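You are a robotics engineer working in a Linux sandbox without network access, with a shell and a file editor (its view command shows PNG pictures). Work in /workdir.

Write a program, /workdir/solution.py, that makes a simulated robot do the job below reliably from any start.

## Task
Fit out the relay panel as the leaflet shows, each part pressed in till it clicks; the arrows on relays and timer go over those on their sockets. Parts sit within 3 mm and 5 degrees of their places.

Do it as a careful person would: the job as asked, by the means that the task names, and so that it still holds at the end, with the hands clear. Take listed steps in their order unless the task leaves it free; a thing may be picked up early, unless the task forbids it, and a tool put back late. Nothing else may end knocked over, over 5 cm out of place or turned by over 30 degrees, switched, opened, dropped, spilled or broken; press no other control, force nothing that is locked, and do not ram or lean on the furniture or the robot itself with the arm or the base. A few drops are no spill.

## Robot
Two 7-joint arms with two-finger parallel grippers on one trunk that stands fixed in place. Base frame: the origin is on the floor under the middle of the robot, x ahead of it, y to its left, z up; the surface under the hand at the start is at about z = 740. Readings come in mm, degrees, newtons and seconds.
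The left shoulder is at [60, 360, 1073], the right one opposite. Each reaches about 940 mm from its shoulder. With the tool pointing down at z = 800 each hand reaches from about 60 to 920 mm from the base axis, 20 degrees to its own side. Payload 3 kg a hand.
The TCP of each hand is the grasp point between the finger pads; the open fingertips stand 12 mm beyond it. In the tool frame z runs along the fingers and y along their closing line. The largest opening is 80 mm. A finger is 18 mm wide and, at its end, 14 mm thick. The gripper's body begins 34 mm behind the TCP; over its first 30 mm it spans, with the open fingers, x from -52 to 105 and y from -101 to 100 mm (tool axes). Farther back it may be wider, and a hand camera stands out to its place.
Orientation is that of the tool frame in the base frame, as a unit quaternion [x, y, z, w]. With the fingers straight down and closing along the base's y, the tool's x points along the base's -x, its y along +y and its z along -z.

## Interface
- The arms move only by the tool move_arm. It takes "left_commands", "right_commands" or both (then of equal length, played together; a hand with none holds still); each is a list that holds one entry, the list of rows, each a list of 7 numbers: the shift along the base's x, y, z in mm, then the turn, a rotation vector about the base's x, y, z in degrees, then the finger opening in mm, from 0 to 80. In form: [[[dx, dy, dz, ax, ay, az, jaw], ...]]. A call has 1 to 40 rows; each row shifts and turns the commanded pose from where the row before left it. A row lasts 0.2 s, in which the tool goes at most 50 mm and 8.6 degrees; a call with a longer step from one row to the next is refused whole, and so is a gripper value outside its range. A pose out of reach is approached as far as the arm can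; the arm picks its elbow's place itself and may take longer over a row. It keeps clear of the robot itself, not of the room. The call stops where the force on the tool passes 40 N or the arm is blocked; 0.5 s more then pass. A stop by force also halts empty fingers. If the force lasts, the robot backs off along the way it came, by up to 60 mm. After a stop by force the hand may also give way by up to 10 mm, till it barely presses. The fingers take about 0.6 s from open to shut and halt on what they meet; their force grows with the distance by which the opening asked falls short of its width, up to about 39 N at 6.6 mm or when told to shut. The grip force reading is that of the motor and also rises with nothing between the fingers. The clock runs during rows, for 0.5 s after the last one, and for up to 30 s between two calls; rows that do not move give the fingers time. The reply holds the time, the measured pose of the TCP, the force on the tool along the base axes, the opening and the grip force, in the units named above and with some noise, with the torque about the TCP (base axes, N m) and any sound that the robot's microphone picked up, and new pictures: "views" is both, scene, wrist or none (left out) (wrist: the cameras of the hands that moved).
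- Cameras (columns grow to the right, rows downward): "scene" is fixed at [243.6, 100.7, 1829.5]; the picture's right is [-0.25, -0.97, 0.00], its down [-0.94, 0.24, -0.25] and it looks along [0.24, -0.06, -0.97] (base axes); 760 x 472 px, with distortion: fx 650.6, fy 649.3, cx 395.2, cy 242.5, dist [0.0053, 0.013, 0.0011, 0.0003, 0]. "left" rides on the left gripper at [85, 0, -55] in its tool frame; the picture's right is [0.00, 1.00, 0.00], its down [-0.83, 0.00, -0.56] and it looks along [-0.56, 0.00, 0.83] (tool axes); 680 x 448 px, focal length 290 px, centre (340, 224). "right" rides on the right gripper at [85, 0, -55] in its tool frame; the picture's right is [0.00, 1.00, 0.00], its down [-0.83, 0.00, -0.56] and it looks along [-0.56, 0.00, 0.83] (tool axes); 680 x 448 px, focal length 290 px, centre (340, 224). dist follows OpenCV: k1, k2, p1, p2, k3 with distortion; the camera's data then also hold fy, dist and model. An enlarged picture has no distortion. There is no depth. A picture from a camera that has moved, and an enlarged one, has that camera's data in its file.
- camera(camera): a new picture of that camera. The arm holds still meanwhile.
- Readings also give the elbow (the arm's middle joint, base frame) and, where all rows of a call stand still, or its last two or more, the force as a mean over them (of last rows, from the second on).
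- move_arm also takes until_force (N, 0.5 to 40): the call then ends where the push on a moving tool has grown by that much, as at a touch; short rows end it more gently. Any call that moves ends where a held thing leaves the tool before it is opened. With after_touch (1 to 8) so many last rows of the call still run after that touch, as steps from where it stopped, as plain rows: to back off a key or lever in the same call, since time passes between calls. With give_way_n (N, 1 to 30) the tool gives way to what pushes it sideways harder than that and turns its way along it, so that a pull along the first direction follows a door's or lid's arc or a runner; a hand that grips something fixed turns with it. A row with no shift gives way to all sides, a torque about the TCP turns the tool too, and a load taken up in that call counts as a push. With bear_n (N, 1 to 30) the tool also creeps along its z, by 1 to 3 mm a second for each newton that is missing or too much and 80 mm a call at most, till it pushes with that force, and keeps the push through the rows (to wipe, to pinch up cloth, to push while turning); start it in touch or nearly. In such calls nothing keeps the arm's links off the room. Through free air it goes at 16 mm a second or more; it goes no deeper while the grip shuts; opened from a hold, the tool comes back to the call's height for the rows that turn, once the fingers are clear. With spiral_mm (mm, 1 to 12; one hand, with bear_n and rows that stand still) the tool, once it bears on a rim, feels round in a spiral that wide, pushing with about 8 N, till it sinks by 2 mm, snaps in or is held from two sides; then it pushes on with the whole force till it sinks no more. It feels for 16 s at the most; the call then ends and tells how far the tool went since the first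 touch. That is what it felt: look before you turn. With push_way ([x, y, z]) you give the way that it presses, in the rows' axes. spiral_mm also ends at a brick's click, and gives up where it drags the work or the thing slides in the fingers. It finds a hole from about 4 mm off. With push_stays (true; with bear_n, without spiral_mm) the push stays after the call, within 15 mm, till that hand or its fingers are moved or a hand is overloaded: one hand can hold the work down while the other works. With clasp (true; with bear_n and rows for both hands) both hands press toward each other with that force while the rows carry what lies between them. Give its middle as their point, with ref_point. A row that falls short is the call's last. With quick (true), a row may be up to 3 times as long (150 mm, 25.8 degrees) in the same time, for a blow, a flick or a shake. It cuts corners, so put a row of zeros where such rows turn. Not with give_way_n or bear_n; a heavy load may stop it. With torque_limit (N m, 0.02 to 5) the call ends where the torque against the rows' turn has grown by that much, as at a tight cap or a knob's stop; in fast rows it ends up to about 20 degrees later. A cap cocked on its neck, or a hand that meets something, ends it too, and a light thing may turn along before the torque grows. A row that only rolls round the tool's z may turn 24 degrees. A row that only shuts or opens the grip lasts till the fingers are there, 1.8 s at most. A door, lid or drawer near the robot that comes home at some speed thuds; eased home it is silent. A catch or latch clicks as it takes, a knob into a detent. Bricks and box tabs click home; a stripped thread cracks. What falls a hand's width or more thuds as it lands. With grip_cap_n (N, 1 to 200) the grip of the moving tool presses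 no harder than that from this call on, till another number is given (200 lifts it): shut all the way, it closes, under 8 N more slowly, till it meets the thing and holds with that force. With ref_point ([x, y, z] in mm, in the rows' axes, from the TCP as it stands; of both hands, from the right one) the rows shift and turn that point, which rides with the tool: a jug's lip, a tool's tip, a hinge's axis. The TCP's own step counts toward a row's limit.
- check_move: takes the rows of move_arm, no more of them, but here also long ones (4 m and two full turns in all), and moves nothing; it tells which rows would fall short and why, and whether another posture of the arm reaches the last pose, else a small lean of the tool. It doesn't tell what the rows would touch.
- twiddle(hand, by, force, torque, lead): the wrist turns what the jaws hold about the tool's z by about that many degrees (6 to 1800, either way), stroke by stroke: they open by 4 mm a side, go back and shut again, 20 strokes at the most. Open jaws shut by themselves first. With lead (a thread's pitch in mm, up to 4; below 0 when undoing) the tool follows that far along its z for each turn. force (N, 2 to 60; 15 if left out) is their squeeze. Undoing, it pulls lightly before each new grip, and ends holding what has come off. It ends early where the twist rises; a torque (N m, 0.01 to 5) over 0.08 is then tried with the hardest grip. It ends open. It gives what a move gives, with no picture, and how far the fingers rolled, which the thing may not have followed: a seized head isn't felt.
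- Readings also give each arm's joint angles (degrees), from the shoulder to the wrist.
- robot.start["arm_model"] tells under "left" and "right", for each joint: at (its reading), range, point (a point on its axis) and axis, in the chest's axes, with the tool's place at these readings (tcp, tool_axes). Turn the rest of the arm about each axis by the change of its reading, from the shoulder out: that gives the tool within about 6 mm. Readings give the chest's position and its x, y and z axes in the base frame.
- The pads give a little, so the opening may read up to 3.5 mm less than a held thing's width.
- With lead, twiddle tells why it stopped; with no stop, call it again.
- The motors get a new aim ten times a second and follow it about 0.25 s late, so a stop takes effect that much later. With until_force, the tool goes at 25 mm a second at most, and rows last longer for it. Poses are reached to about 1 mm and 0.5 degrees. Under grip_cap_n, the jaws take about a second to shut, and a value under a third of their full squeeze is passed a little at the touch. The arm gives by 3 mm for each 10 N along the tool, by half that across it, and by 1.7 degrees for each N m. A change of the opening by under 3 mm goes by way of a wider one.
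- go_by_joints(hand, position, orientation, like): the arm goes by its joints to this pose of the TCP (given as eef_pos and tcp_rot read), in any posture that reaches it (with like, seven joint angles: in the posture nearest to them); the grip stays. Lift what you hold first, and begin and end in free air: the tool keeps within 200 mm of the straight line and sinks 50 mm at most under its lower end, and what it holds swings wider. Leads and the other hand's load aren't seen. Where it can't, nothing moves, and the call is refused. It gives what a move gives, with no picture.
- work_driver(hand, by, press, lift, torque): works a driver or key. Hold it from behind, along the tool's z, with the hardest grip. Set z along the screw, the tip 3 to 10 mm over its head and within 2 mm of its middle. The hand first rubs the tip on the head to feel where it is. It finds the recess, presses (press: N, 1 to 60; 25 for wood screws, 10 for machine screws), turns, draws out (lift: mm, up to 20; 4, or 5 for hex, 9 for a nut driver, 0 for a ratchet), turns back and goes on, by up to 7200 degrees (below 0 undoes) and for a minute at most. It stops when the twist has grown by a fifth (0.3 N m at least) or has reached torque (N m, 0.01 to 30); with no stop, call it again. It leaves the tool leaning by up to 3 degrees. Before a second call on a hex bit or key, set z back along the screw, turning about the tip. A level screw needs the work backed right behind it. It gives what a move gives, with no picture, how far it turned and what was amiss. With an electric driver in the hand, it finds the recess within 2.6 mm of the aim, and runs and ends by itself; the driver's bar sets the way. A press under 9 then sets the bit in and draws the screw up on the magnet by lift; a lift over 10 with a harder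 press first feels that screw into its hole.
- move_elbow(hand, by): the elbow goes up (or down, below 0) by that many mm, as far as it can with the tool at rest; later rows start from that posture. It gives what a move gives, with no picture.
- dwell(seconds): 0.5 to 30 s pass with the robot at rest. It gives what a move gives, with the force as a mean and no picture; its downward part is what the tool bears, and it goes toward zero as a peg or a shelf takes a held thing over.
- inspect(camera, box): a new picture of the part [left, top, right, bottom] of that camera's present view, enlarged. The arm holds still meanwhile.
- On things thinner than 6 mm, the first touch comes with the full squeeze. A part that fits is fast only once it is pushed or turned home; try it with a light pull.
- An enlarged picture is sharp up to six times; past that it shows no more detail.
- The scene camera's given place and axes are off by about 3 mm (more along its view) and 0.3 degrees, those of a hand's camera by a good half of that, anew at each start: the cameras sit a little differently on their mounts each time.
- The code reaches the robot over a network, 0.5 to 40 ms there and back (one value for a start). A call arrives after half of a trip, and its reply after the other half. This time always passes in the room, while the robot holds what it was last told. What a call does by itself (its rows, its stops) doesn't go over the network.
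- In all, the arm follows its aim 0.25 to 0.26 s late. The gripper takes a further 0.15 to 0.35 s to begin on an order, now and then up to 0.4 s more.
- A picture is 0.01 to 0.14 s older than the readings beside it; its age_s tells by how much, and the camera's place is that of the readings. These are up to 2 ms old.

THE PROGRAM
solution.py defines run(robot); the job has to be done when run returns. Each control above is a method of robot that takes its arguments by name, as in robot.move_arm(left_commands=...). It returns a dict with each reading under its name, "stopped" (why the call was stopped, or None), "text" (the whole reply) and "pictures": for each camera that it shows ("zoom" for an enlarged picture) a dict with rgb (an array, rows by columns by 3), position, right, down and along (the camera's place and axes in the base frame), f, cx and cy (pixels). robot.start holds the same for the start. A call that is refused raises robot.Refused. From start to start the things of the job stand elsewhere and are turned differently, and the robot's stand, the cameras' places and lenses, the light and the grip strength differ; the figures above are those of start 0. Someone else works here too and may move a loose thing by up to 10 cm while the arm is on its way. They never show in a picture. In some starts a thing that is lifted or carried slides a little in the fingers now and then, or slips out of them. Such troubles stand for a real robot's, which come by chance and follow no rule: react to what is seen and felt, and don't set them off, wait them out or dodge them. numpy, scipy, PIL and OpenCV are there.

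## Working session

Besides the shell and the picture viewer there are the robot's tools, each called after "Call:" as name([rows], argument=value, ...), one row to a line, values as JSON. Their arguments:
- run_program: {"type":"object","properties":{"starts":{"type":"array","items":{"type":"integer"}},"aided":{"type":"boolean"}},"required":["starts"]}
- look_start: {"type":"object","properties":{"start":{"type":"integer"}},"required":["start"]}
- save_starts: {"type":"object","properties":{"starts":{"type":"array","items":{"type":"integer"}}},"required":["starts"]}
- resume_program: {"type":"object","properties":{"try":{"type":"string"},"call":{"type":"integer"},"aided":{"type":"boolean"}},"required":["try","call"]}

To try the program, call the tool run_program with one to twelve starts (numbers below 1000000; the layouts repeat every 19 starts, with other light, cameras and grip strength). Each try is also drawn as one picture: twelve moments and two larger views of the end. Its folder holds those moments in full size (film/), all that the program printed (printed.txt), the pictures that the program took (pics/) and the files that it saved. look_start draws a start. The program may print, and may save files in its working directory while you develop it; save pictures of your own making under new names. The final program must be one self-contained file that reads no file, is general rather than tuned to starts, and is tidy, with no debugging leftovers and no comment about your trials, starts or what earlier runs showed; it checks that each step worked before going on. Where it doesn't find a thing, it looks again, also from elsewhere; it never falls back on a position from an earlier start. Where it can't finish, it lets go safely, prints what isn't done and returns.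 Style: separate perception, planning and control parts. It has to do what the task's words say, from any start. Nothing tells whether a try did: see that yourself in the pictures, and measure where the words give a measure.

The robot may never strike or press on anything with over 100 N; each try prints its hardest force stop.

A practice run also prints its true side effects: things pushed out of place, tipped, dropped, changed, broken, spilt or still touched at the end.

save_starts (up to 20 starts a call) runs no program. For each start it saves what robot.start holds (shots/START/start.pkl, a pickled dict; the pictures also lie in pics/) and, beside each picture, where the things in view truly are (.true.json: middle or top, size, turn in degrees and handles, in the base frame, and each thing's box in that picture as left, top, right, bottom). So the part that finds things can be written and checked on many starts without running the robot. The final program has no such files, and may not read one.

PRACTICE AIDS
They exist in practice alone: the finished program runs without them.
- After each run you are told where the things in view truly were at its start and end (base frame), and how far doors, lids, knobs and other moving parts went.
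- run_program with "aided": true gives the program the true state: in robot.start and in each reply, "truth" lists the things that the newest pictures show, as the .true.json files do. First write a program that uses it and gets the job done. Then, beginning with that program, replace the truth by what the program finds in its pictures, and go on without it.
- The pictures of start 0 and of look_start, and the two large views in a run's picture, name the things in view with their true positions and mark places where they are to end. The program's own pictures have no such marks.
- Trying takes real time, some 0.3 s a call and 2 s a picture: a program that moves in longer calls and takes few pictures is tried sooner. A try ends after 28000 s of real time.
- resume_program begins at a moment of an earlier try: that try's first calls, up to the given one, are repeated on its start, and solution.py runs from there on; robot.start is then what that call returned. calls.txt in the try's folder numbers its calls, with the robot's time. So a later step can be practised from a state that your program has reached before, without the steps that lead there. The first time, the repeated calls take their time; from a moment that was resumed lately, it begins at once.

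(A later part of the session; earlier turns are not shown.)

```bash
cd /workdir; cat src/p3d_find.py src/p3e_world.py src/p4a_reach.py
```

```text
# ======================================================================================
# Perception: finding things
# ======================================================================================

@dataclass
class Sighting:
    thing: Thing
    colours: float  # agreement of the colours
    edges: float  # support by the edges

    @property
    def convincing(self):
        """Good enough for a thing that was searched for."""
        return self.colours > 0.15 and self.edges > 0.4 and self.colours + self.edges > 0.85

    @property
    def borne_out(self):
        """Good enough for a thing that was expected there."""
        return self.convincing or self.edges > 0.8 or (self.edges > 0.65 and self.colours > -0.2)


def tidied(kind, pose):
    """The pose with a slight lean taken out, and a round fuse rolled so that its z is up."""
    if kind is FUSE and abs(pose[2, 0]) < 0.95:
        pose = pose @ turn(X, heading([pose[2, 2], -pose[2, 1]]))
    return levelled(pose) if gap_between(pose, levelled(pose))[1] < 2.5 else pose


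def plausibility(thing, known):
    """A bonus for a part that rests on something, and a smaller one if it is the right way up."""
    points = carry(thing.pose, thing.kind.skin)
    ground = np.max([np.full(len(points), TABLE)] + [t.top_at(points) for t in known if t.kind.flat], axis=0)
    gaps = points[:, 2] - ground
    afloat, sunk = gaps.min(), -np.percentile(gaps, 3)
    misfit = np.clip(max(afloat, sunk) - 2.5, 0, 6) + 2 * max(TABLE - 5 - points[:, 2].min(), 0)
    return 0.06 * thing.pose[2, 2] - 0.04 * misfit


def refine(evidence, pose, reach=3.0, freedom=None):
    """Fits the edges of the evidence's kind near a pose."""
    kind = evidence.kind
    if freedom is None:
        freedom = FREE if kind.holds else ON_TABLE
    views = [view for view in evidence.views
             if view.contains(view.project(pose[:3, 3])[0], 0 if kind.holds else -150)]
    screens = [thing for thing in evidence.known if not thing.kind.flat or thing.kind is PANEL and kind.holds]
    pose, support = fit_edges(views, kind.shape, pose, reach, freedom, screens)
    return Sighting(Thing(kind, tidied(kind, pose)), evidence.agreement(pose), support)


def examine(evidence, seed, restarts=0):
    """The best fit near a seed, among all the ways that the thing may lie."""
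    def favoured(poses, within):
        values = [evidence.agreement(pose) for pose in poses]
        return [pose for pose, value in zip(poses, values) if value >= max(values) - within]

    def merit(sighting):
        return sighting.colours + 1.5 * sighting.edges + plausibility(sighting.thing, evidence.known)

    def or_lookalike(sighting):
        pose = sighting.thing.pose
        variants = [evidence.climb([pose @ t], np.full(6, 2.0), 6) for t in kind.lookalikes[1:]]
        return max([sighting] + [refine(evidence, p, 4.0) for p in favoured([pose] + variants, 0.3)], key=merit)

    def jolted(pose):
        lookalike = kind.lookalikes[chance.integers(len(kind.lookalikes))]
        return stepped(pose @ lookalike, chance.normal(size=6) * [3, 3, 4, 2, 2, 2])

    def tumbled(pose):
        starts = [stepped(pose, np.r_[0, 0, 0, way]) for way in Rotation.random(8, chance).as_rotvec(degrees=True)]
        return evidence.climb(starts, [5, 5, 5, 20, 20, 20], 16)

    kind, chance = evidence.kind, evidence.chance
    level = [evidence.search(seed, rest) for rest in kind.rests]
    if not kind.holds:
        poses = favoured([level[0] @ lookalike for lookalike in kind.lookalikes], 0.3)
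        return max((refine(evidence, pose, 6.0) for pose in poses), key=lambda s: s.colours + s.edges)
    leaning = [evidence.climb([pose] * 4, [3, 3, 3, 10, 10, 6]) for pose in favoured(level, 0.25)]
    poses = level[:1] + favoured(level + leaning, 0.15)
    best = or_lookalike(max((refine(evidence, pose, 4.0) for pose in poses), key=merit))
    for attempt in range(restarts):
        if best.edges > 0.84 - 0.1 * attempt / restarts or best.colours < -0.15:
            break
        rival = refine(evidence, (tumbled if attempt % 4 else jolted)(best.thing.pose), 5.5)
        if merit(rival) > merit(best) + 0.02:
            best = or_lookalike(rival)
    return best


def find(kinds, count, views, known, table):
    """Up to count further things that the views show, and the doubtful sightings beside them.

    The kinds are alternatives of one colour.
    """
    evidences = [Evidence(kind, views, known, table) for kind in kinds if count]
    found, doubtful, tried = [], [], []
    while len(found) < count and len(tried) < count + 3:
        seed = evidences[0].seed(tried)
        if seed is None:
            break
        tried.append(seed)
        sighting = max((examine(evidence, seed) for evidence in evidences), key=lambda s: s.edges)
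        (found if sighting.convincing else doubtful).append(sighting)
        for evidence in evidences if sighting.convincing else []:
            evidence.explain(sighting.thing)
    return found, doubtful
# ======================================================================================
# Perception: what is believed to lie where
# ======================================================================================

SCENERY = [([LEAFLET], 1), ([PANEL], 1), (BOARDS, 2)]
INVENTORY = SCENERY + [([COVER], 1), ([TIMER], 1), ([RELAY], 3), ([GREEN_PLUG], 1), ([ORANGE_PLUG], 1),
                       ([FUSE], 3)]


class World:
    """The things on the table, and which of them sit in their slots."""

    def __init__(self):
        self.table, self.things, self.seated = None, [], {}
        self.doubts = []  # what might be parts that are lacking
        self.mishaps = []  # tool poses at which a pick went wrong

    @property
    def panel(self):
        return next(thing for thing in self.things if thing.kind is PANEL)

    def apart_from(self, *some):
        return [thing for thing in self.things if thing not in some]

    def loose(self):
        return [thing for thing in self.apart_from(*self.seated.values()) if thing.kind.holds]

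    def screens(self):
        """The things that can hide others."""
        return [thing for thing in self.things if not thing.kind.flat]

    def lacking(self, kinds):
        """How many things of these kinds are yet to be found."""
        count = sum(number for alike, number in INVENTORY if alike[0] in kinds)
        return count - sum(thing.kind in kinds for thing in self.things)

    def complete(self):
        return not any(self.lacking(kinds) for kinds, _ in INVENTORY)

    def evidence(self, thing, views):
        return Evidence(thing.kind, views, self.apart_from(thing), self.table)

    def set_pose(self, thing, pose):
        if thing.kind is PANEL:
            for part in self.seated.values():
                part.pose = pose @ inverse(thing.pose) @ part.pose
        thing.pose = pose

    def update(self, views, inventory=INVENTORY):
        """Fits the known things anew, forgets the parts that are gone and looks for what is lacking."""
        self.doubts = []
        for kinds, _ in inventory:
            gone = []
            for thing in self.apart_from(*self.seated.values()):
                if thing.kind in kinds and (evidence := self.evidence(thing, views)).shows(thing.pose):
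                    sighting = refine(evidence, thing.pose)
                    if sighting.borne_out:
                        self.set_pose(thing, sighting.thing.pose)
                    else:
                        gone.append(thing)
            wanted = self.lacking(kinds) + len(gone)
            found, doubtful = find(kinds, wanted, views, self.apart_from(*gone), self.table)
            self.doubts += [s.thing for s in doubtful if s.thing.kind.holds and (s.colours > 0 or s.borne_out)]
            for sighting in found:
                same = [thing for thing in gone if thing.kind is sighting.thing.kind]
                if same:
                    self.set_pose(same[0], sighting.thing.pose)
                    gone.remove(same[0])
                elif self.lacking(kinds):
                    self.things.append(sighting.thing)
            self.things = self.apart_from(*(thing for thing in gone if thing.kind.holds))

    def refit_panel(self, views, *in_front):
        """Fits the panel anew from close by; tells whether it is there."""
        panel = self.panel
        pose, support = fit_edges(views, PANEL.shape, panel.pose, 3.0, ON_TABLE, [*self.screens(), *in_front])
        if support > 0.5:
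            self.set_pose(panel, pose)
        return support > 0.5

    def refit_boards(self, views, place):
        """Fits the boards near a place anew from close views of it."""
        for board in self.things:
            if board.kind in BOARDS and np.linalg.norm(board.position - place) < 170:
                pose, support = fit_edges(views, board.kind.shape, board.pose, 3.0, ON_TABLE, self.screens(), 0.3)
                if support > 0.55:
                    board.pose = pose

    def seat_for(self, pose, slot):
        """Of the poses in which a part is home in this slot, the one turned most like the given one."""
        seats = [self.panel.pose @ slot.seat @ symmetry for symmetry in slot.kind.symmetries]
        return min(seats, key=lambda seat: gap_between(seat, pose)[1])

    def in_slot(self, pose, slot, height=2.0):
        """Whether a part at this pose is in the slot, and no higher over its seat than this."""
        step = step_between(self.seat_for(pose, slot), pose)
        return np.linalg.norm(step[:2]) < 2.5 and abs(step[2]) < height and np.linalg.norm(step[3:]) < 4

    def seat(self, part, slot):
        part.pose, self.seated[slot] = self.seat_for(part.pose, slot), part

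    def disturbed(self, views, place):
        """Whether the views show that a loose part near this place is no longer where it was."""
        near = [part for part in self.loose() if np.linalg.norm(part.position - place) < 160]
        evidences = [self.evidence(part, views) for part in near]
        return any(evidence.shows(part.pose) and evidence.agreement(part.pose) < 0.0
                   for part, evidence in zip(near, evidences))


def fit_in_hand(view, kind, pose, others):
    """Finds how a part sits between the pads, where it can slide and swing about their line."""
    def attempt(start, reach=3.0, ways=4):
        fitted, support = fit_edges([view], kind.shape, start, reach, freedom[:ways], others)
        return Sighting(Thing(kind, fitted), evidence.agreement(fitted), support)

    def merit(sighting):
        surprise = min(sum(gap_between(sighting.thing.pose, pose)) / 400, 0.15)
        return 0.5 * sighting.colours + 1.5 * sighting.edges - surprise

    def best_of(starts, *earlier):
        return max([*earlier, *map(attempt, starts)], key=merit)

    axes, evidence = view.tool[:3, :3].T, Evidence(kind, [view], others)
    freedom = np.block([[axes, np.zeros((3, 3))], [np.zeros(3), axes[1]]])
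    best = best_of(shift(z=-sunk) @ view.tool @ turn(Y, swing) @ inverse(view.tool) @ pose
                   for sunk, swing in grid(range(0, 13, 3), (0, -8, 8, -18, 18)))
    best = best_of([best.thing.pose @ lookalike for lookalike in kind.lookalikes[1:]], best)
    for size, enough in [(1, 0.95), (1, 0.88), (2, 0.85), (2, 0.8), (3, 0.72)]:
        if best.edges < enough:
            slips = size * np.array([2.5, 0, 2.5, 6]) * evidence.chance.normal(size=(10, 4))
            best = best_of([stepped(best.thing.pose, slip @ freedom) for slip in slips], best)
    unswung = attempt(placed(pose, best.thing.position), 2.0, 3)
    slight = gap_between(best.thing.pose, pose)[1] < 3.5
    return unswung if merit(unswung) > merit(best) - (0.07 if slight else 0.02) else best
# ======================================================================================
# Planning: what an arm can reach
# ======================================================================================

DOWN = turn(Y, 180)
UPPER_ARM, FOREARM, FOREARM_CRANK = 326.6, 392.8, 12.1
WRIST_OFFSET, WRIST_TO_TCP = 88.0, 207.0
SPAN_RANGE = (222.0, 708.0)
ROLL_RANGE = (-180.0, 105.0)  # beyond it the elbow swings out
ROW_SHIFT, ROW_TURN = 46.0, 8.2
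STAGE_ROWS, STAGE_LEAN = 7, 18.0


def tool_pose(position, yaw=0.0, tilt=0.0):
    """Fingers down; at yaw 0 the camera is on the robot's side, and tilt raises it."""
    return shift(*position) @ turn(Z, yaw) @ turn(Y, tilt) @ DOWN


def raised(pose, height):
    return shift(z=height) @ pose


def backed(tools, distance):
    """Tool poses drawn back upward, within the plane between their fingers."""
    across, result = tools[..., :3, 1], tools.copy()
    result[..., :3, 3] += distance * unit(Z - across * across[..., 2:])
    return result


@dataclass
class Posture:
    wrist: np.ndarray  # its centre
    span: np.ndarray  # from the shoulder to there
    forearm: np.ndarray  # its direction
    hinge: np.ndarray  # the axis about which the wrist bends
    bend: np.ndarray
    roll: np.ndarray


class Reach:
    """Closed-form model of one arm with its elbow up. It takes one tool pose or many."""

    def __init__(self, side, chest):
        self.sign = 1 if side == "right" else -1
        self.shoulder = np.add(chest, [60, -360 * self.sign, 0])
        self.wall = -np.inf  # the y of the wall at the table's right end
        self.least_bend = 12 if side == "right" else -5  # a straight wrist swings the elbow out

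    def posture(self, tool):
        along = tool[..., :3, 2]
        knuckle = tool[..., :3, 3] - WRIST_TO_TCP * along
        radial = unit((knuckle - self.shoulder) * [1, 1, 0])
        away = unit(np.cross(np.cross(radial, Z), along))
        forearm = radial - 0.7 * Z
        for _ in range(4):
            outward = forearm - along * dot(forearm, along)[..., None]
            outward = unit(outward + away * np.maximum(0.35 - dot(outward, away), 0)[..., None])
            wrist = knuckle - WRIST_OFFSET * outward
            span = np.linalg.norm(wrist - self.shoulder, axis=-1)
            line = unit(wrist - self.shoulder)
            cosine = (span ** 2 + FOREARM ** 2 - UPPER_ARM ** 2) / (2 * span * FOREARM)
            dip = np.arccos(np.clip(cosine, -1, 1))[..., None] + np.radians(FOREARM_CRANK)
            forearm = line * np.cos(dip) + unit(line * line[..., 2:] - Z) * np.sin(dip)
        roll = self.sign * heading([-dot(outward, tool[..., :3, 0]), dot(outward, tool[..., :3, 1])])
        middle = np.mean(ROLL_RANGE)
        bend = heading([dot(forearm, along), dot(forearm, outward)])
        return Posture(wrist, span, forearm, np.cross(outward, along), bend, middle + wrap(roll - middle))

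    def joints(self, tool, elbow):
        """The joint angles of that posture, given the elbow's."""
        arm = self.posture(tool)
        level = unit(np.cross(Z, arm.wrist - self.shoulder))
        twist = heading([arm.hinge @ level, arm.hinge @ np.cross(arm.forearm, level)])
        return [self.sign * heading(arm.wrist - self.shoulder), angle_between(arm.forearm, Z) - elbow, 0.0,
                elbow, self.sign * twist, arm.bend, arm.roll]

    def margin(self, tool):
        """Room left to the nearest limit, roughly in mm or degrees; below 0 is out of reach."""
        arm = self.posture(tool)
        sideways = np.abs(heading((arm.wrist - self.shoulder).T))
        return np.min([arm.span - SPAN_RANGE[0], SPAN_RANGE[1] - arm.span,
                       arm.roll - ROLL_RANGE[0], ROLL_RANGE[1] - arm.roll,
                       2 * (arm.bend - self.least_bend), 150 - arm.bend, 2 * (70 - sideways),
                       arm.wrist[..., 2] - TABLE - 130, arm.wrist[..., 1] - self.wall - 130], axis=0)

    def ease(self, places):
        """The same for the distance alone, with the fingers straight down at each of some places."""
        tools = np.tile(DOWN, (len(places), 1, 1))
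        tools[:, :3, 3] = places
        span = self.posture(tools).span
        return np.minimum(span - SPAN_RANGE[0], SPAN_RANGE[1] - span)

    def yaw_and_lean(self, tool):
        """The tool's yaw, unwound as the wrist's roll demands, and its lean as a rotation vector."""
        rotation = Rotation.from_matrix((tool @ DOWN)[:3, :3])
        _, _, z, w = rotation.as_quat()
        yaw = 2 * heading([w, z])
        lean = (Rotation.from_rotvec(-yaw * Z, degrees=True) * rotation).as_rotvec(degrees=True)
        expected = heading(tool[:3, 3] - self.shoulder) - self.sign * self.posture(tool).roll
        return expected + wrap(yaw - expected), lean

    def course(self, start, end):
        """The straight way between two poses: the pose at any share of it, and its length in rows."""
        def at(share):
            return (shift(*(start[:3, 3] + share * travel)) @ turn(Z, yaw_a + share * (yaw_b - yaw_a))
                    @ turn(lean_a + share * (lean_b - lean_a)) @ DOWN)

        (yaw_a, lean_a), (yaw_b, lean_b) = self.yaw_and_lean(start), self.yaw_and_lean(end)
        travel = end[:3, 3] - start[:3, 3]
        swing = abs(yaw_b - yaw_a) + np.linalg.norm(lean_b - lean_a)
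        return at, max(np.linalg.norm(travel) / ROW_SHIFT, swing / ROW_TURN)

    def line(self, start, end, slowness=1.0):
        """Poses a row apart, easing in and out, on the way from start (left out) to end."""
        at, rows = self.course(start, end)
        weights = np.r_[0.4, np.ones(int(np.ceil(slowness * rows))), 0.4, 0.1] if rows > 0.15 else np.ones(1)
        return [at(share) for share in np.cumsum(weights) / weights.sum()]

    def stages(self, start, end):
        """Stops on that way, so near together that the elbow cannot stray far between them."""
        at, rows = self.course(start, end)
        axes = np.array([at(share)[:3, 2] for share in np.linspace(0, 1, 9)])
        count = int(max(rows / STAGE_ROWS, angle_between(axes[1:], axes[:-1]).sum() / STAGE_LEAN)) + 1
        return [at(share) for share in np.arange(1, count + 1) / count]

    def upright(self, tool):
        """The tool pose without its lean."""
        return tool_pose(tool[:3, 3], self.yaw_and_lean(tool)[0])

    def path(self, corners):
        """The rows through several poses."""
        return [pose for start, end in zip(corners, corners[1:]) for pose in self.line(start, end)]
```

```bash
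cd /workdir; cat src/p4b_room.py src/p4c_moves.py src/p4d_choice.py
```

```text
# ======================================================================================
# Planning: free room, routes and places to look from
# ======================================================================================

def outside_points(solids, spacing):
    """Points on the edges and faces of some solids, without those buried among them."""
    points = np.concatenate([Shape(solids, 0.7 * spacing).points]
                            + [np.r_[solid.corners, solid.patches(spacing)[0]] for solid in solids])
    return points[~np.any([solid.holds(points, -0.5) for solid in solids], axis=0)]


@functools.lru_cache(maxsize=None)
def finger_points(opening, closed=None):
    return outside_points(finger_blocks(opening, closed), 5.0)


BODY_POINTS = outside_points(GRIPPER_BODY, 15.0)
OPEN = 80.0
TRAVEL_LEVEL = TABLE + 72  # above any part that may have been moved into the way


class Terrain:
    """The heights of the things on the table and of what stands round it."""

    PLAN = Plan(1.5)

    def __init__(self, things, table):
        plan, self.table, self.grown = self.PLAN, table, {}
        self.heights = np.full(plan.shape, TABLE, np.float32)
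        for thing in things:
            corners = carry(thing.pose, thing.kind.corners)
            rows, columns = (np.arange(k.min(), k.max() + 1) for k in plan.index(corners))
            cells = grid(rows, columns)
            where = tuple(cells.T)
            self.heights[where] = np.maximum(self.heights[where], thing.top_at(plan.place(cells)))
        (_, right), (far, left) = plan.index(table.min(axis=0) - 12), plan.index(table.max(axis=0) + 12)
        self.heights[:, left:] = TABLE + 120
        self.heights[:, :right] = self.heights[far:] = np.inf

    def room(self, poses, points, margin):
        """For each pose, how high the lowest of its points is over what lies within the margin."""
        if margin not in self.grown:
            size = 2 * round(margin / self.PLAN.cell) + 1
            self.grown[margin] = cv2.dilate(self.heights, cv2.getStructuringElement(cv2.MORPH_ELLIPSE, (size, size)))
        poses, result = np.asarray(poses, np.float32).reshape(-1, 4, 4), [np.zeros(0)]
        points = points.T.astype(np.float32)
        for first in range(0, len(poses), 200):
            some = poses[first:first + 200]
            world = np.moveaxis(some[:, :3, :3] @ points + some[:, :3, 3:], 1, 2)
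            result.append(np.min(world[..., 2] - self.grown[margin][self.PLAN.index(world)], axis=1))
        return np.concatenate(result)

    def level_ground(self):
        """Places on the table and its boards, the free level room round each and the way to the edge."""
        heights, kernel = self.heights[::2, ::2], np.ones((3, 3), np.uint8)
        plan = Plan(2 * self.PLAN.cell)
        level = (heights < TABLE + 12) & (cv2.erode(heights, kernel) > cv2.dilate(heights, kernel) - 1)
        free, inland = (plan.cell * cv2.distanceTransform(area, cv2.DIST_L2, 5)
                        for area in (level.astype(np.uint8), plan.filled(self.table)))
        cells = 3 * np.argwhere((level & (inland > 55))[::3, ::3])
        where = tuple(cells.T)
        return np.c_[plan.place(cells), heights[where]], free[where], inland[where]


def ramp(reach, terrain, start, above, ahead, points):
    """Corners by which a load moves off low, where it has not far to fall, and climbs as it goes."""
    at, _ = reach.course(above, ahead)
    run = np.linalg.norm((ahead - above)[:2, 3])
    for rise, length in itertools.product((0, 15, 30), (150, 100, 50)):
        if run > 1.6 * length and start[2, 3] + rise < above[2, 3] - 10:
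            low = raised(start, rise)
            corners = [low, at(length / run)]
            rows = np.array([low] + reach.line(*corners, 4.0))
            if terrain.room(rows, points, 9).min() > 8 and reach.margin(rows).min() > min(0, reach.margin(start) - 3):
                return corners
    return [above]


def route(reach, terrain, start, goal, opening, load=np.zeros((0, 3))):
    """Corners of a way up, across and down on which the hand and its load (points) stay clear."""
    points = np.r_[BODY_POINTS, finger_points(round(opening)), load]
    middle = tool_pose([520, 0.6 * reach.shoulder[1], 0], heading([460, -0.4 * reach.shoulder[1]]))
    upright = [reach.upright(start), reach.upright(goal)]
    halfway = [placed(pose, (start[:3, 3] + goal[:3, 3]) / 2) for pose in upright]
    for detour in ([], upright, halfway, [middle]):
        for level in np.arange(TRAVEL_LEVEL, 1140, 15):
            across = [raised(pose, max(level - carry(pose, points)[:, 2].min(), 0))
                      for pose in [start] + detour + [goal]]
            rows = np.array(across[:1] + reach.path(across))
            if (reach.margin(rows).min() > min(-9, reach.margin(start) - 9)
                    and terrain.room(rows, points, 18).min() > 18):
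                climb = ramp(reach, terrain, start, *across[:2], points) if len(load) else across[:1]
                corners = [start] + climb + across[1:] + [goal]
                return [b for a, b in zip(corners, corners[1:]) if sum(gap_between(a, b)) > 0.01] or [goal]
    raise Trouble("no free way for the hand")


# A wish for a view: the hand's yaw from the arm's line and its tilt, then how far the camera is
# behind, beside and above what it looks at.
CLOSE_VIEWS = [(0, 0, 90, 110, 200), (0, 0, 90, -110, 200), (0, 0, 40, 0, 200)]
OTHER_VIEWS = [(-70, 0, 110, 0, 190), (0, 25, -10, 0, 200), (100, 0, 110, 0, 190)]
WIDE_VIEWS = [(0, 15, 70, 130, 300), (0, 15, 70, -130, 300), (0, 25, -50, 0, 300), (0, 5, 190, 0, 300)]
MOUNT_VIEWS = [(-70, 0, 125, 70, 220), (0, 25, 15, -100, 210), (0, -12, 195, 100, 230), (80, 0, 105, -70, 190),
               (140, 0, 125, 0, 220)]


def viewpoints(reach, terrain, screens, target, wishes):
    """Tool poses, as near to the wishes as can be, from which the camera sees the target."""
    def candidates(wish):
        for yaw, tilt, back, side, up in wish + changes:
            yaw = bearing + reach.sign * yaw
            eye = carry(shift(*target) @ turn(Z, yaw), [-back, side, up])
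            tool = tool_pose([0, 0, 0], yaw, tilt)
            tool = shift(*(eye - carry(tool, HAND_CAMERA[:3, 3]))) @ tool
            x, y, depth = carry(inverse(tool @ HAND_CAMERA), target)
            if (abs(x) < 0.65 * depth and -0.55 * depth < y < 0.12 * depth and reach.margin(tool) > 4
                    and all(np.linalg.norm(eye - carry(other, HAND_CAMERA[:3, 3])) > 50 for other in chosen)
                    and terrain.room(tool, points, 18)[0] > 22):
                yield tool, eye

    changes = np.random.default_rng(0).normal(size=(240, 5)) * [35, 10, 70, 70, 40]
    changes *= np.linspace(0, 1.5, len(changes))[:, None]
    changes[:, 4] = np.abs(changes[:, 4])
    bearing = heading(target - reach.shoulder)
    points, chosen = np.r_[BODY_POINTS, finger_points(OPEN)], []
    for wish in wishes:
        clear = (tool for tool, eye in candidates(wish) if not screened(target[None] + 5 * Z, eye, screens)[0])
        chosen += itertools.islice(itertools.chain(clear, (tool for tool, _ in candidates(wish))), 1)
    return chosen
# ======================================================================================
# Planning: grasps and moves
# ======================================================================================

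FINGER_GAPS = [(8.0, 0.0), (5.0, 0.6), (3.0, 2.5), (2.0, 4.0)]  # room on each side of a part, and its cost
PUT_DOWN_COST = 12.0


@functools.lru_cache(maxsize=None)
def grasps_of(kind):
    """All tool poses, in a part's frame, in which the gripper can hold it; their widths and costs."""
    found = []
    for hold in kind.holds:
        gripper = np.r_[finger_points(hold.width + 4), BODY_POINTS[BODY_POINTS[:, 2] > -50]]
        for sign, lean in itertools.product((1, -1), np.arange(-180, 180, 11.25)):
            axes, along = np.eye(4), Y if hold.across[2] else -Z
            axes[:3, :3] = np.c_[np.cross(sign * hold.across, along), sign * hold.across, along]
            for (i, spot), (j, setback) in itertools.product(enumerate(hold.spots), enumerate(hold.setbacks)):
                pose = shift(*spot) @ axes @ turn(Y, lean) @ shift(z=-setback)
                points = carry(pose, gripper)
                if not any(solid.holds(points, 1.0).any() for solid in kind.bulk):
                    found.append((pose, hold.width, hold.cost + 0.8 * i + 0.7 * j))
    return [np.array(values) for values in zip(*found)]


def pinches_of(part, terrain):
    """The same for squeezing whatever sticks out of a part that lies so that no grasp fits."""
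    points, found = carry(part.pose, outside_points(part.kind.bulk, 3.0)), []
    axes = np.r_[part.pose[:3, :3].T, -part.pose[:3, :3].T]
    for yaw, tilt, roll in grid(range(0, 360, 15), range(-36, 37, 12), range(-26, 27, 13)):
        tool = tool_pose(part.position, yaw, tilt) @ turn(X, roll)
        x, y, z = carry(inverse(tool), points).T
        askew = angle_between(axes, tool[:3, 1]).min()
        for slide, depth in itertools.product((-10, -5, 0, 5, 10), (6, 10, 15, 22)):
            tip = z[np.abs(x - slide) < 10].min() + depth
            between = y[(np.abs(x - slide) < 10) & (z < tip + 1.5)]
            found.append((tool @ shift(slide, (between.min() + between.max()) / 2, tip - FINGERTIP),
                          2 * np.ceil(np.ptp(between) / 2), askew / 5 + 60 / depth + abs(slide) / 4))
    tools, widths, costs = (np.array(values) for values in zip(*found))
    usable = terrain.room(tools, BODY_POINTS, 4.5) > 2
    for width in np.unique(widths):
        some = usable & (widths == width)
        usable[some] = terrain.room(tools[some], finger_points(width + 4, 0), 1.5) > 0
    best = np.flatnonzero(usable)[np.argsort(costs[usable])[:600]]
    return inverse(part.pose) @ tools[best], widths[best], costs[best]


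def stance_costs(terrain, reaches, tools, widths, steepest, give=0.0):
    """For tool poses at which the fingers shut or open: the cost for each arm, and the best gap.

    With some give, the usual margins are waived and the hand may come that much too low.
    """
    care = 0.0 if give else 1.0
    lean = angle_between(tools[:, :3, 2], -Z)
    roll = np.abs(90 - angle_between(tools[:, :3, 1], Z))
    costs, gaps = np.full((len(reaches), len(tools)), np.inf), np.zeros(len(tools))
    left = np.flatnonzero((lean < steepest) & (roll < 40))
    margins = np.array([reach.margin(tools[left]) for reach in reaches]) + 6 * (1 - care)
    costs[:, left] = np.where(margins > 0, np.maximum(25 - margins, 0) / 10 + lean[left] / 25, np.inf)
    left = left[margins.max(axis=0) > 0]
    left = left[terrain.room(tools[left], BODY_POINTS, 3 + 4.5 * care) > 4 * care - give]
    crowding = np.full(len(tools), np.inf)
    for (gap, price), width in itertools.product(FINGER_GAPS, np.unique(widths[left])):
        trying = left[(widths[left] == width) & (gaps[left] == 0) & (width + 2 * gap <= OPEN)]
        fingers = finger_points(width + 2 * gap, width)
        fitting = trying[terrain.room(tools[trying], fingers, 1.5 * care) > care - give]
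        for distance in (12, 24, 36):
            rolled = fitting[roll[fitting] > 3]
            caught = rolled[terrain.room(backed(tools[rolled], distance), fingers, 1.5) < 1]
            fitting = np.setdiff1d(fitting, caught)
        gaps[fitting] = gap
        crowding[fitting] = (price + 1.0 * (terrain.room(tools[fitting], fingers, 4.5) < 1)
                             + 1.5 * (terrain.room(tools[fitting], BODY_POINTS, 18) < 8))
    return costs + crowding + roll / 10 + give, gaps


def wariness(tools, mishaps):
    """A price for each tool pose that is much like one at which a pick went wrong."""
    price = np.zeros(len(tools))
    for pose in mishaps:
        distance = np.linalg.norm(tools[:, :3, 3] - pose[:3, 3], axis=1)
        twist = angle_between(tools[:, :3, 1], pose[:3, 1])
        angle = angle_between(tools[:, :3, 2], pose[:3, 2]) + np.minimum(twist, 180 - twist)
        price += 8 * np.exp(-(distance / 12) ** 2 - (angle / 25) ** 2)
    return np.where(price < 20, price, np.inf)


@dataclass
class Move:
    """A part taken by one hand and brought to its seat or to a free place."""

    part: Thing
    side: str
    grasp: np.ndarray
    width: float
    pinch: bool  # the part may turn any way as the fingers shut
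    gap: float  # room on each side as the fingers come down
    goal: np.ndarray
    release: float  # the same as they let go
    slot: Slot
    cost: float


class MovePlanner:
    """Finds the cheapest moves for one part; held is the move that has it in the hand already."""

    def __init__(self, part, others, world, reaches, held=None, pinch=False):
        self.part, self.held, self.pinch = part, held, held.pinch if held else pinch
        self.sides, self.reaches = list(reaches), list(reaches.values())
        self.terrain = Terrain(others, world.table)
        self.grasps, self.widths, self.costs = pinches_of(part, self.terrain) if pinch else grasps_of(part.kind)
        if held:
            self.grasps, self.widths = np.r_[[held.grasp], self.grasps], np.r_[held.width, self.widths]
            self.costs, self.gaps = np.r_[0.0, self.costs], np.zeros(len(self.grasps))
            self.picks = np.full((len(reaches), len(self.grasps)), np.inf)
            self.picks[self.sides.index(held.side), 0] = 0.0
        else:
            tools = part.pose @ self.grasps
            for give in (0.0, 1.0) if pinch else (0.0,):
                stances, self.gaps = stance_costs(self.terrain, self.reaches, tools, self.widths, 60.0, give)
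                self.picks = stances + self.costs + wariness(tools, world.mishaps)  # by arm and grasp
                if np.isfinite(self.picks).any():
                    break
        self.takeable = np.isfinite(self.picks).any(axis=1)

    def stances(self, poses, useful=None, steepest=60.0, give=8.0):
        """Costs by arm, pose and grasp, and gaps by pose and grasp, for the part at these poses."""
        chosen = np.arange(len(self.grasps)) if useful is None else np.flatnonzero(useful)
        costs = np.full((len(self.reaches), len(poses), len(self.grasps)), np.inf)
        gaps = np.zeros(costs.shape[1:])
        for k, pose in enumerate(poses):
            tools = pose @ self.grasps
            costs[:, k, chosen], gaps[k, chosen] = stance_costs(
                self.terrain, self.reaches, tools[chosen], self.widths[chosen], steepest)
            for allowance in (1.5, give) if self.held else ():
                if np.isinf(costs[self.sides.index(self.held.side), k, 0]):
                    costs[:, k, :1], gaps[k, :1] = stance_costs(
                        self.terrain, self.reaches, tools[:1], self.widths[:1], steepest + 6, allowance)
        return costs, gaps

    def seatings(self, seats):
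        """The same for pressing the part in, which wants a hand that hardly leans."""
        costs, gaps = self.stances(seats, steepest=24.0, give=1.5)
        return costs + 3 * (angle_between(self.grasps[:, :3, 2], -Z) / 11.25) ** 2, gaps

    def moves(self, goals, costs, gaps, slot=None):
        """The moves to these goals, the cheapest first."""
        total = costs + self.picks[:, None]
        best = np.argwhere(np.isfinite(total))[np.argsort(total[np.isfinite(total)])[:40]]
        return [Move(self.part, self.sides[arm], self.grasps[k], self.widths[k], self.pinch,
                     self.gaps[k], goals[goal], gaps[goal, k], slot, total[arm, goal, k])
                for arm, goal, k in best]

    def free_spots(self, near, count, takers, avoid):
        """Roomy places near a point, in reach of an arm that can bring the part and of a taker."""
        places, free, inland = self.terrain.level_ground()
        ease = np.array([reach.ease(places + 30 * Z) for reach in self.reaches])
        ease = np.minimum(ease[self.takeable].max(axis=0), ease[takers].max(axis=0))
        merits = (np.minimum(free, 80) + np.minimum(ease, 40) + np.minimum(inland, 150)
                  - 0.2 * np.linalg.norm(places - near, axis=1))
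        usable = (free > 0.65 * self.part.kind.radius) & (ease > -40)
        for place in avoid:
            usable &= np.linalg.norm(places - place, axis=1) > 140
        spots = []
        while usable.any() and len(spots) < count:
            spots.append(places[usable][np.argmax(merits[usable])])
            usable &= np.linalg.norm(places - spots[-1], axis=1) > 60
        return spots

    def resting_places(self, rests, spots, near):
        """Poses in which the part may rest on these spots, priced for a long way and for the table's edge."""
        kind = self.part.kind
        poses = [shift(*spot[:2], spot[2] + kind.height_at_rest(rest)) @ turn(Z, yaw) @ rest
                 for spot in spots for rest in rests for yaw in range(0, 360, 30)]
        poses = [pose for pose, room in zip(poses, self.terrain.room(poses, kind.skin, 7.5)) if room > -1]
        outline = self.terrain.table.astype(np.float32)
        inland = np.array([cv2.pointPolygonTest(outline, pose[:2, 3].tolist(), True) for pose in poses])
        ways = np.array([np.linalg.norm(pose[:3, 3] - near) for pose in poses])
        return poses, np.maximum(130 - inland, 0) / 12 + np.maximum(ways - 150, 0) / 100

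    def onto(self, place, slot=None):
        """Moves that put the part down, or seat it, at this pose."""
        useful = np.isfinite(self.picks).any(axis=0)
        return self.moves([place], *(self.seatings([place]) if slot else self.stances([place], useful)), slot)

    def toward(self, slot, panel, detours):
        """Moves that seat the part, or that begin a way there with so many put-downs."""
        kind = self.part.kind
        seats = [panel.pose @ slot.seat @ symmetry for symmetry in kind.symmetries]
        seating, gaps = self.seatings(seats)
        if detours == 0:
            return self.moves(seats, seating, gaps, slot)
        last_leg = seating.min(axis=1) + self.costs
        takers = np.isfinite(last_leg).any(axis=1)
        if not (takers.any() and self.takeable.any()):
            return []
        near = (self.part.position + seats[0][:3, 3]) / 2
        rests, count = [(kind.rests[:1], 10), (kind.rests[:5], 4), (kind.rests, 14)][detours - 1]
        places, prices = self.resting_places(rests, self.free_spots(near, count, takers, []), near)
        useful = np.isfinite(np.r_[last_leg, self.picks]).any(axis=0) if detours == 1 else None
        costs, gaps = self.stances(places, useful)
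        prices = prices + PUT_DOWN_COST
        onward = prices + np.min(costs + last_leg[:, None], axis=(0, 2))
        for _ in range(detours - 1):
            again = np.min(costs + onward[:, None], axis=1, initial=np.inf) + self.costs
            onward = np.minimum(onward, prices + np.min(costs + again[:, None], axis=(0, 2)))
        return self.moves(places, costs + onward[:, None], gaps)

    def aside(self, avoid):
        """Moves that take the part out of the way of these places."""
        if not self.takeable.any():
            return []
        spots = self.free_spots(self.part.position, 6, self.takeable, avoid)
        rests = [placed(self.part.pose, np.zeros(3))] if self.pinch else self.part.kind.rests
        places, prices = self.resting_places(rests, spots, self.part.position)
        costs, gaps = self.stances(places, np.isfinite(self.picks).any(axis=0))
        lying = np.array([place[2, 2] < 0.9 for place in places], bool)
        return self.moves(places, costs + (prices + PUT_DOWN_COST * lying)[:, None], gaps)
# ======================================================================================
# Planning: the next move
# ======================================================================================

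def moves_toward(slot, parts, things, world, reaches, put_downs=(0, 1, 2)):
    """The moves that bring any of these parts nearer to a slot, the cheapest first."""
    planners = [MovePlanner(part, [thing for thing in things if thing is not part], world, reaches)
                for part in parts]
    moves = []
    for detours in put_downs:
        if not moves or moves[0].cost > detours * PUT_DOWN_COST + 5:
            moves += [move for planner in planners for move in planner.toward(slot, world.panel, detours)]
            moves.sort(key=lambda move: move.cost)
    return moves


def next_moves(slot, world, reaches):
    """Moves for a part of the slot's kind or, if others are in its way, for one of those."""
    seat = world.panel.pose @ slot.seat
    squatters = [part for part in world.loose() if on_seat(part, slot.kind, seat)]
    parts = [part for part in world.loose() if part.kind is slot.kind]
    parts = [part for part in parts if part in squatters][:1] or parts
    places = [seat[:3, 3]] + [part.position for part in parts]
    blockers = [part for part in squatters if part not in parts]
    if not blockers:
        moves = moves_toward(slot, parts, world.things, world, reaches)
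        moves = moves or moves_toward(slot, parts, world.things, world, reaches, [3])
        if moves:
            return moves
        near = sorted(world.loose(), key=lambda thing: np.linalg.norm(thing.position - places, axis=1).min())
        near = [thing for thing in near if thing not in parts or len(parts) > 1][:4]
        for group in [[thing] for thing in near] + [near]:
            others = [part for part in parts if part not in group]
            if moves_toward(slot, others, world.apart_from(*group), world, reaches):
                blockers = group
                break
    for part, pinch in [(part, False) for part in blockers] + [(part, True) for part in blockers + parts]:
        moves = MovePlanner(part, world.apart_from(part), world, reaches, pinch=pinch).aside(places)
        if moves:
            return moves
    return []


def on_seat(part, kind, seat):
    """Whether a part lies where a part of this kind would come down to its seat."""
    points = carry(part.pose, part.kind.skin)
    return np.isfinite(Thing(kind, seat).top_at(points)).any()
```

```bash
cd /workdir; cat src/p5_control.py
```

```text
# ======================================================================================
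# Control
# ======================================================================================

STILL = np.zeros(6)
MOST_ROWS = 40
PICTURE_SIZE, FOCAL = np.array([680, 448]), 290.0


class Arm:
    """One arm with its gripper and its camera."""

    def __init__(self, robot, side):
        self.robot, self.side, self.readings = robot, side, robot.start
        self.reach = Reach(side, robot.start["chest position"])
        self.rest = tool_pose([400, -400 * self.reach.sign, 1300])  # out of the other arm's way
        self.aim, self.jaw = self.pose, OPEN  # what the arm was last told
        self.tone, self.mount = None, np.eye(4)
        self.camera_offsets = []  # between where the readings and the pictures have the camera

    @property
    def pose(self):
        pose = shift(*self.readings[f"{self.side}_eef_pos"])
        pose[:3, :3] = Rotation.from_quat(self.readings[f"{self.side}_tcp_rot"]).as_matrix()
        return pose

    @property
    def width(self):
        return self.readings[f"{self.side}_width"]

    @property
    def force(self):
        return np.array(self.readings[f"{self.side}_wrist_force"])

    @property
    def clicked(self):
        heard = [line for line in self.readings["text"].splitlines() if line.startswith("heard")]
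        return any("snap" in line or "click" in line for line in heard)

    def near(self, goal, distance, angle=180):
        return np.all(np.less(gap_between(self.pose, goal), (distance, angle)))

    def commands(self, steps):
        return {f"{self.side}_commands": [[[*map(float, step), float(self.jaw)] for step in steps]]}

    def steps_through(self, poses):
        return [step_between(a, b) for a, b in zip([self.aim] + poses, poses)]

    def send(self, steps, **options):
        """Plays rows; tells whether all of them ran."""
        for first in range(0, len(steps), MOST_ROWS):
            rows = steps[first:first + MOST_ROWS]
            self.readings = self.robot.move_arm(**self.commands(rows), **options)
            self.aim = functools.reduce(stepped, rows, self.aim)
            if self.readings["stopped"]:
                self.aim = self.pose
                return False
        return True

    def can_follow(self, corners):
        """Asks the robot whether the arm reaches every pose on the way through these corners."""
        poses = self.reach.path([self.aim] + corners)
        poses = poses[::-int(np.ceil(len(poses) / MOST_ROWS))][::-1]
        try:
            reply = self.robot.check_move(**self.commands(self.steps_through(poses)))
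        except self.robot.Refused:
            return False
        return "fall short" not in reply["text"]

    def square_up(self):
        """Brings the elbow back over the line from the shoulder to the wrist if it has strayed."""
        joints = self.readings[f"{self.side}_joint angles"]
        if abs(joints[2]) < 15:
            return
        joints = self.reach.joints(self.aim, joints[3])
        with contextlib.suppress(self.robot.Refused):
            self.readings = self.robot.go_by_joints(
                hand=self.side, position=self.aim[:3, 3].tolist(), like=[float(angle) for angle in joints],
                orientation=Rotation.from_matrix(self.aim[:3, :3]).as_quat().tolist())
            if self.readings["stopped"]:
                self.aim = self.pose
                raise Trouble("the hand was stopped on its way")

    def glide(self, goal):
        """Goes straight to a pose: briskly with empty fingers, gently with a part in them."""
        for _ in range(2):
            poses = self.reach.line(self.aim, goal, 1.0 if self.jaw else 2.0)
            if not self.send(self.steps_through(poses)):
                raise Trouble("the hand was stopped on its way")
            if self.near(goal, 4, 2):
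                return
            self.aim = self.pose
        if not self.near(goal, 12, 6):
            raise Trouble("the arm fell short")

    def follow(self, corners):
        """Goes through free air from corner to corner, feeling its way where it goes straight down."""
        for corner in corners:
            step = step_between(self.aim, corner)
            if np.abs(step[[0, 1, 3, 4, 5]]).max() > 3:
                for stop in self.reach.stages(self.aim, corner):
                    self.square_up()
                    self.glide(stop)
            elif step[2] > 0:
                self.glide(corner)
            elif not self.creep(corner, 5.0, 6.0):
                raise Trouble("the hand met something on its way down")

    def creep(self, goal, pace, force):
        """Goes toward a pose at this many mm a row till the force grows; tells whether it got there.

        In free air, where the hand ends up corrects the notion of its aim, a little each time.
        """
        step = step_between(self.aim, goal)
        count = int(np.ceil(max(np.linalg.norm(step[:3]) / pace, np.linalg.norm(step[3:]) / 3, 1)))
        arrived = self.send([step / count] * count, until_force=float(force))
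        if np.linalg.norm(self.force) < 2.5:
            miss = step_between(self.aim, self.pose)
            self.aim = stepped(self.aim, miss * (0.3 if np.linalg.norm(miss) < 2.5 else 1.0))
        return arrived

    def relax(self):
        """Takes the strain out of the arm."""
        if np.linalg.norm(self.force) > 2.5:
            self.send([step_between(self.aim, self.pose)])

    def set_jaw(self, opening):
        opening = min(opening, OPEN)
        if opening != self.jaw:
            self.jaw = opening
            self.send([STILL] * 3)

    def picture(self, target=None, span=None):
        """A picture of the hand camera; with a span, enlarged to about that many mm round the target."""
        camera = self.pose @ HAND_CAMERA
        if span is None:
            picture = self.robot.camera(camera=self.side)["pictures"][self.side]
        else:
            x, y, depth = carry(inverse(camera), target)
            half = PICTURE_SIZE / 2 * np.clip(FOCAL * span / depth / PICTURE_SIZE[1], 1 / 6, 1)
            middle = np.clip(PICTURE_SIZE / 2 + FOCAL * np.array([x, y]) / depth, half, PICTURE_SIZE - half)
            box = np.r_[middle - half, middle + half].tolist()
            picture = self.robot.inspect(camera=self.side, box=box)["pictures"]["zoom"]
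        self.camera_offsets.append(camera[:3, 3] - picture["position"])
        return {**picture, "position": picture["position"] + np.mean(self.camera_offsets, axis=0)}

    def view(self, target=None, span=None):
        return View(self.picture(target, span), self.width, self.tone, self.mount)
```

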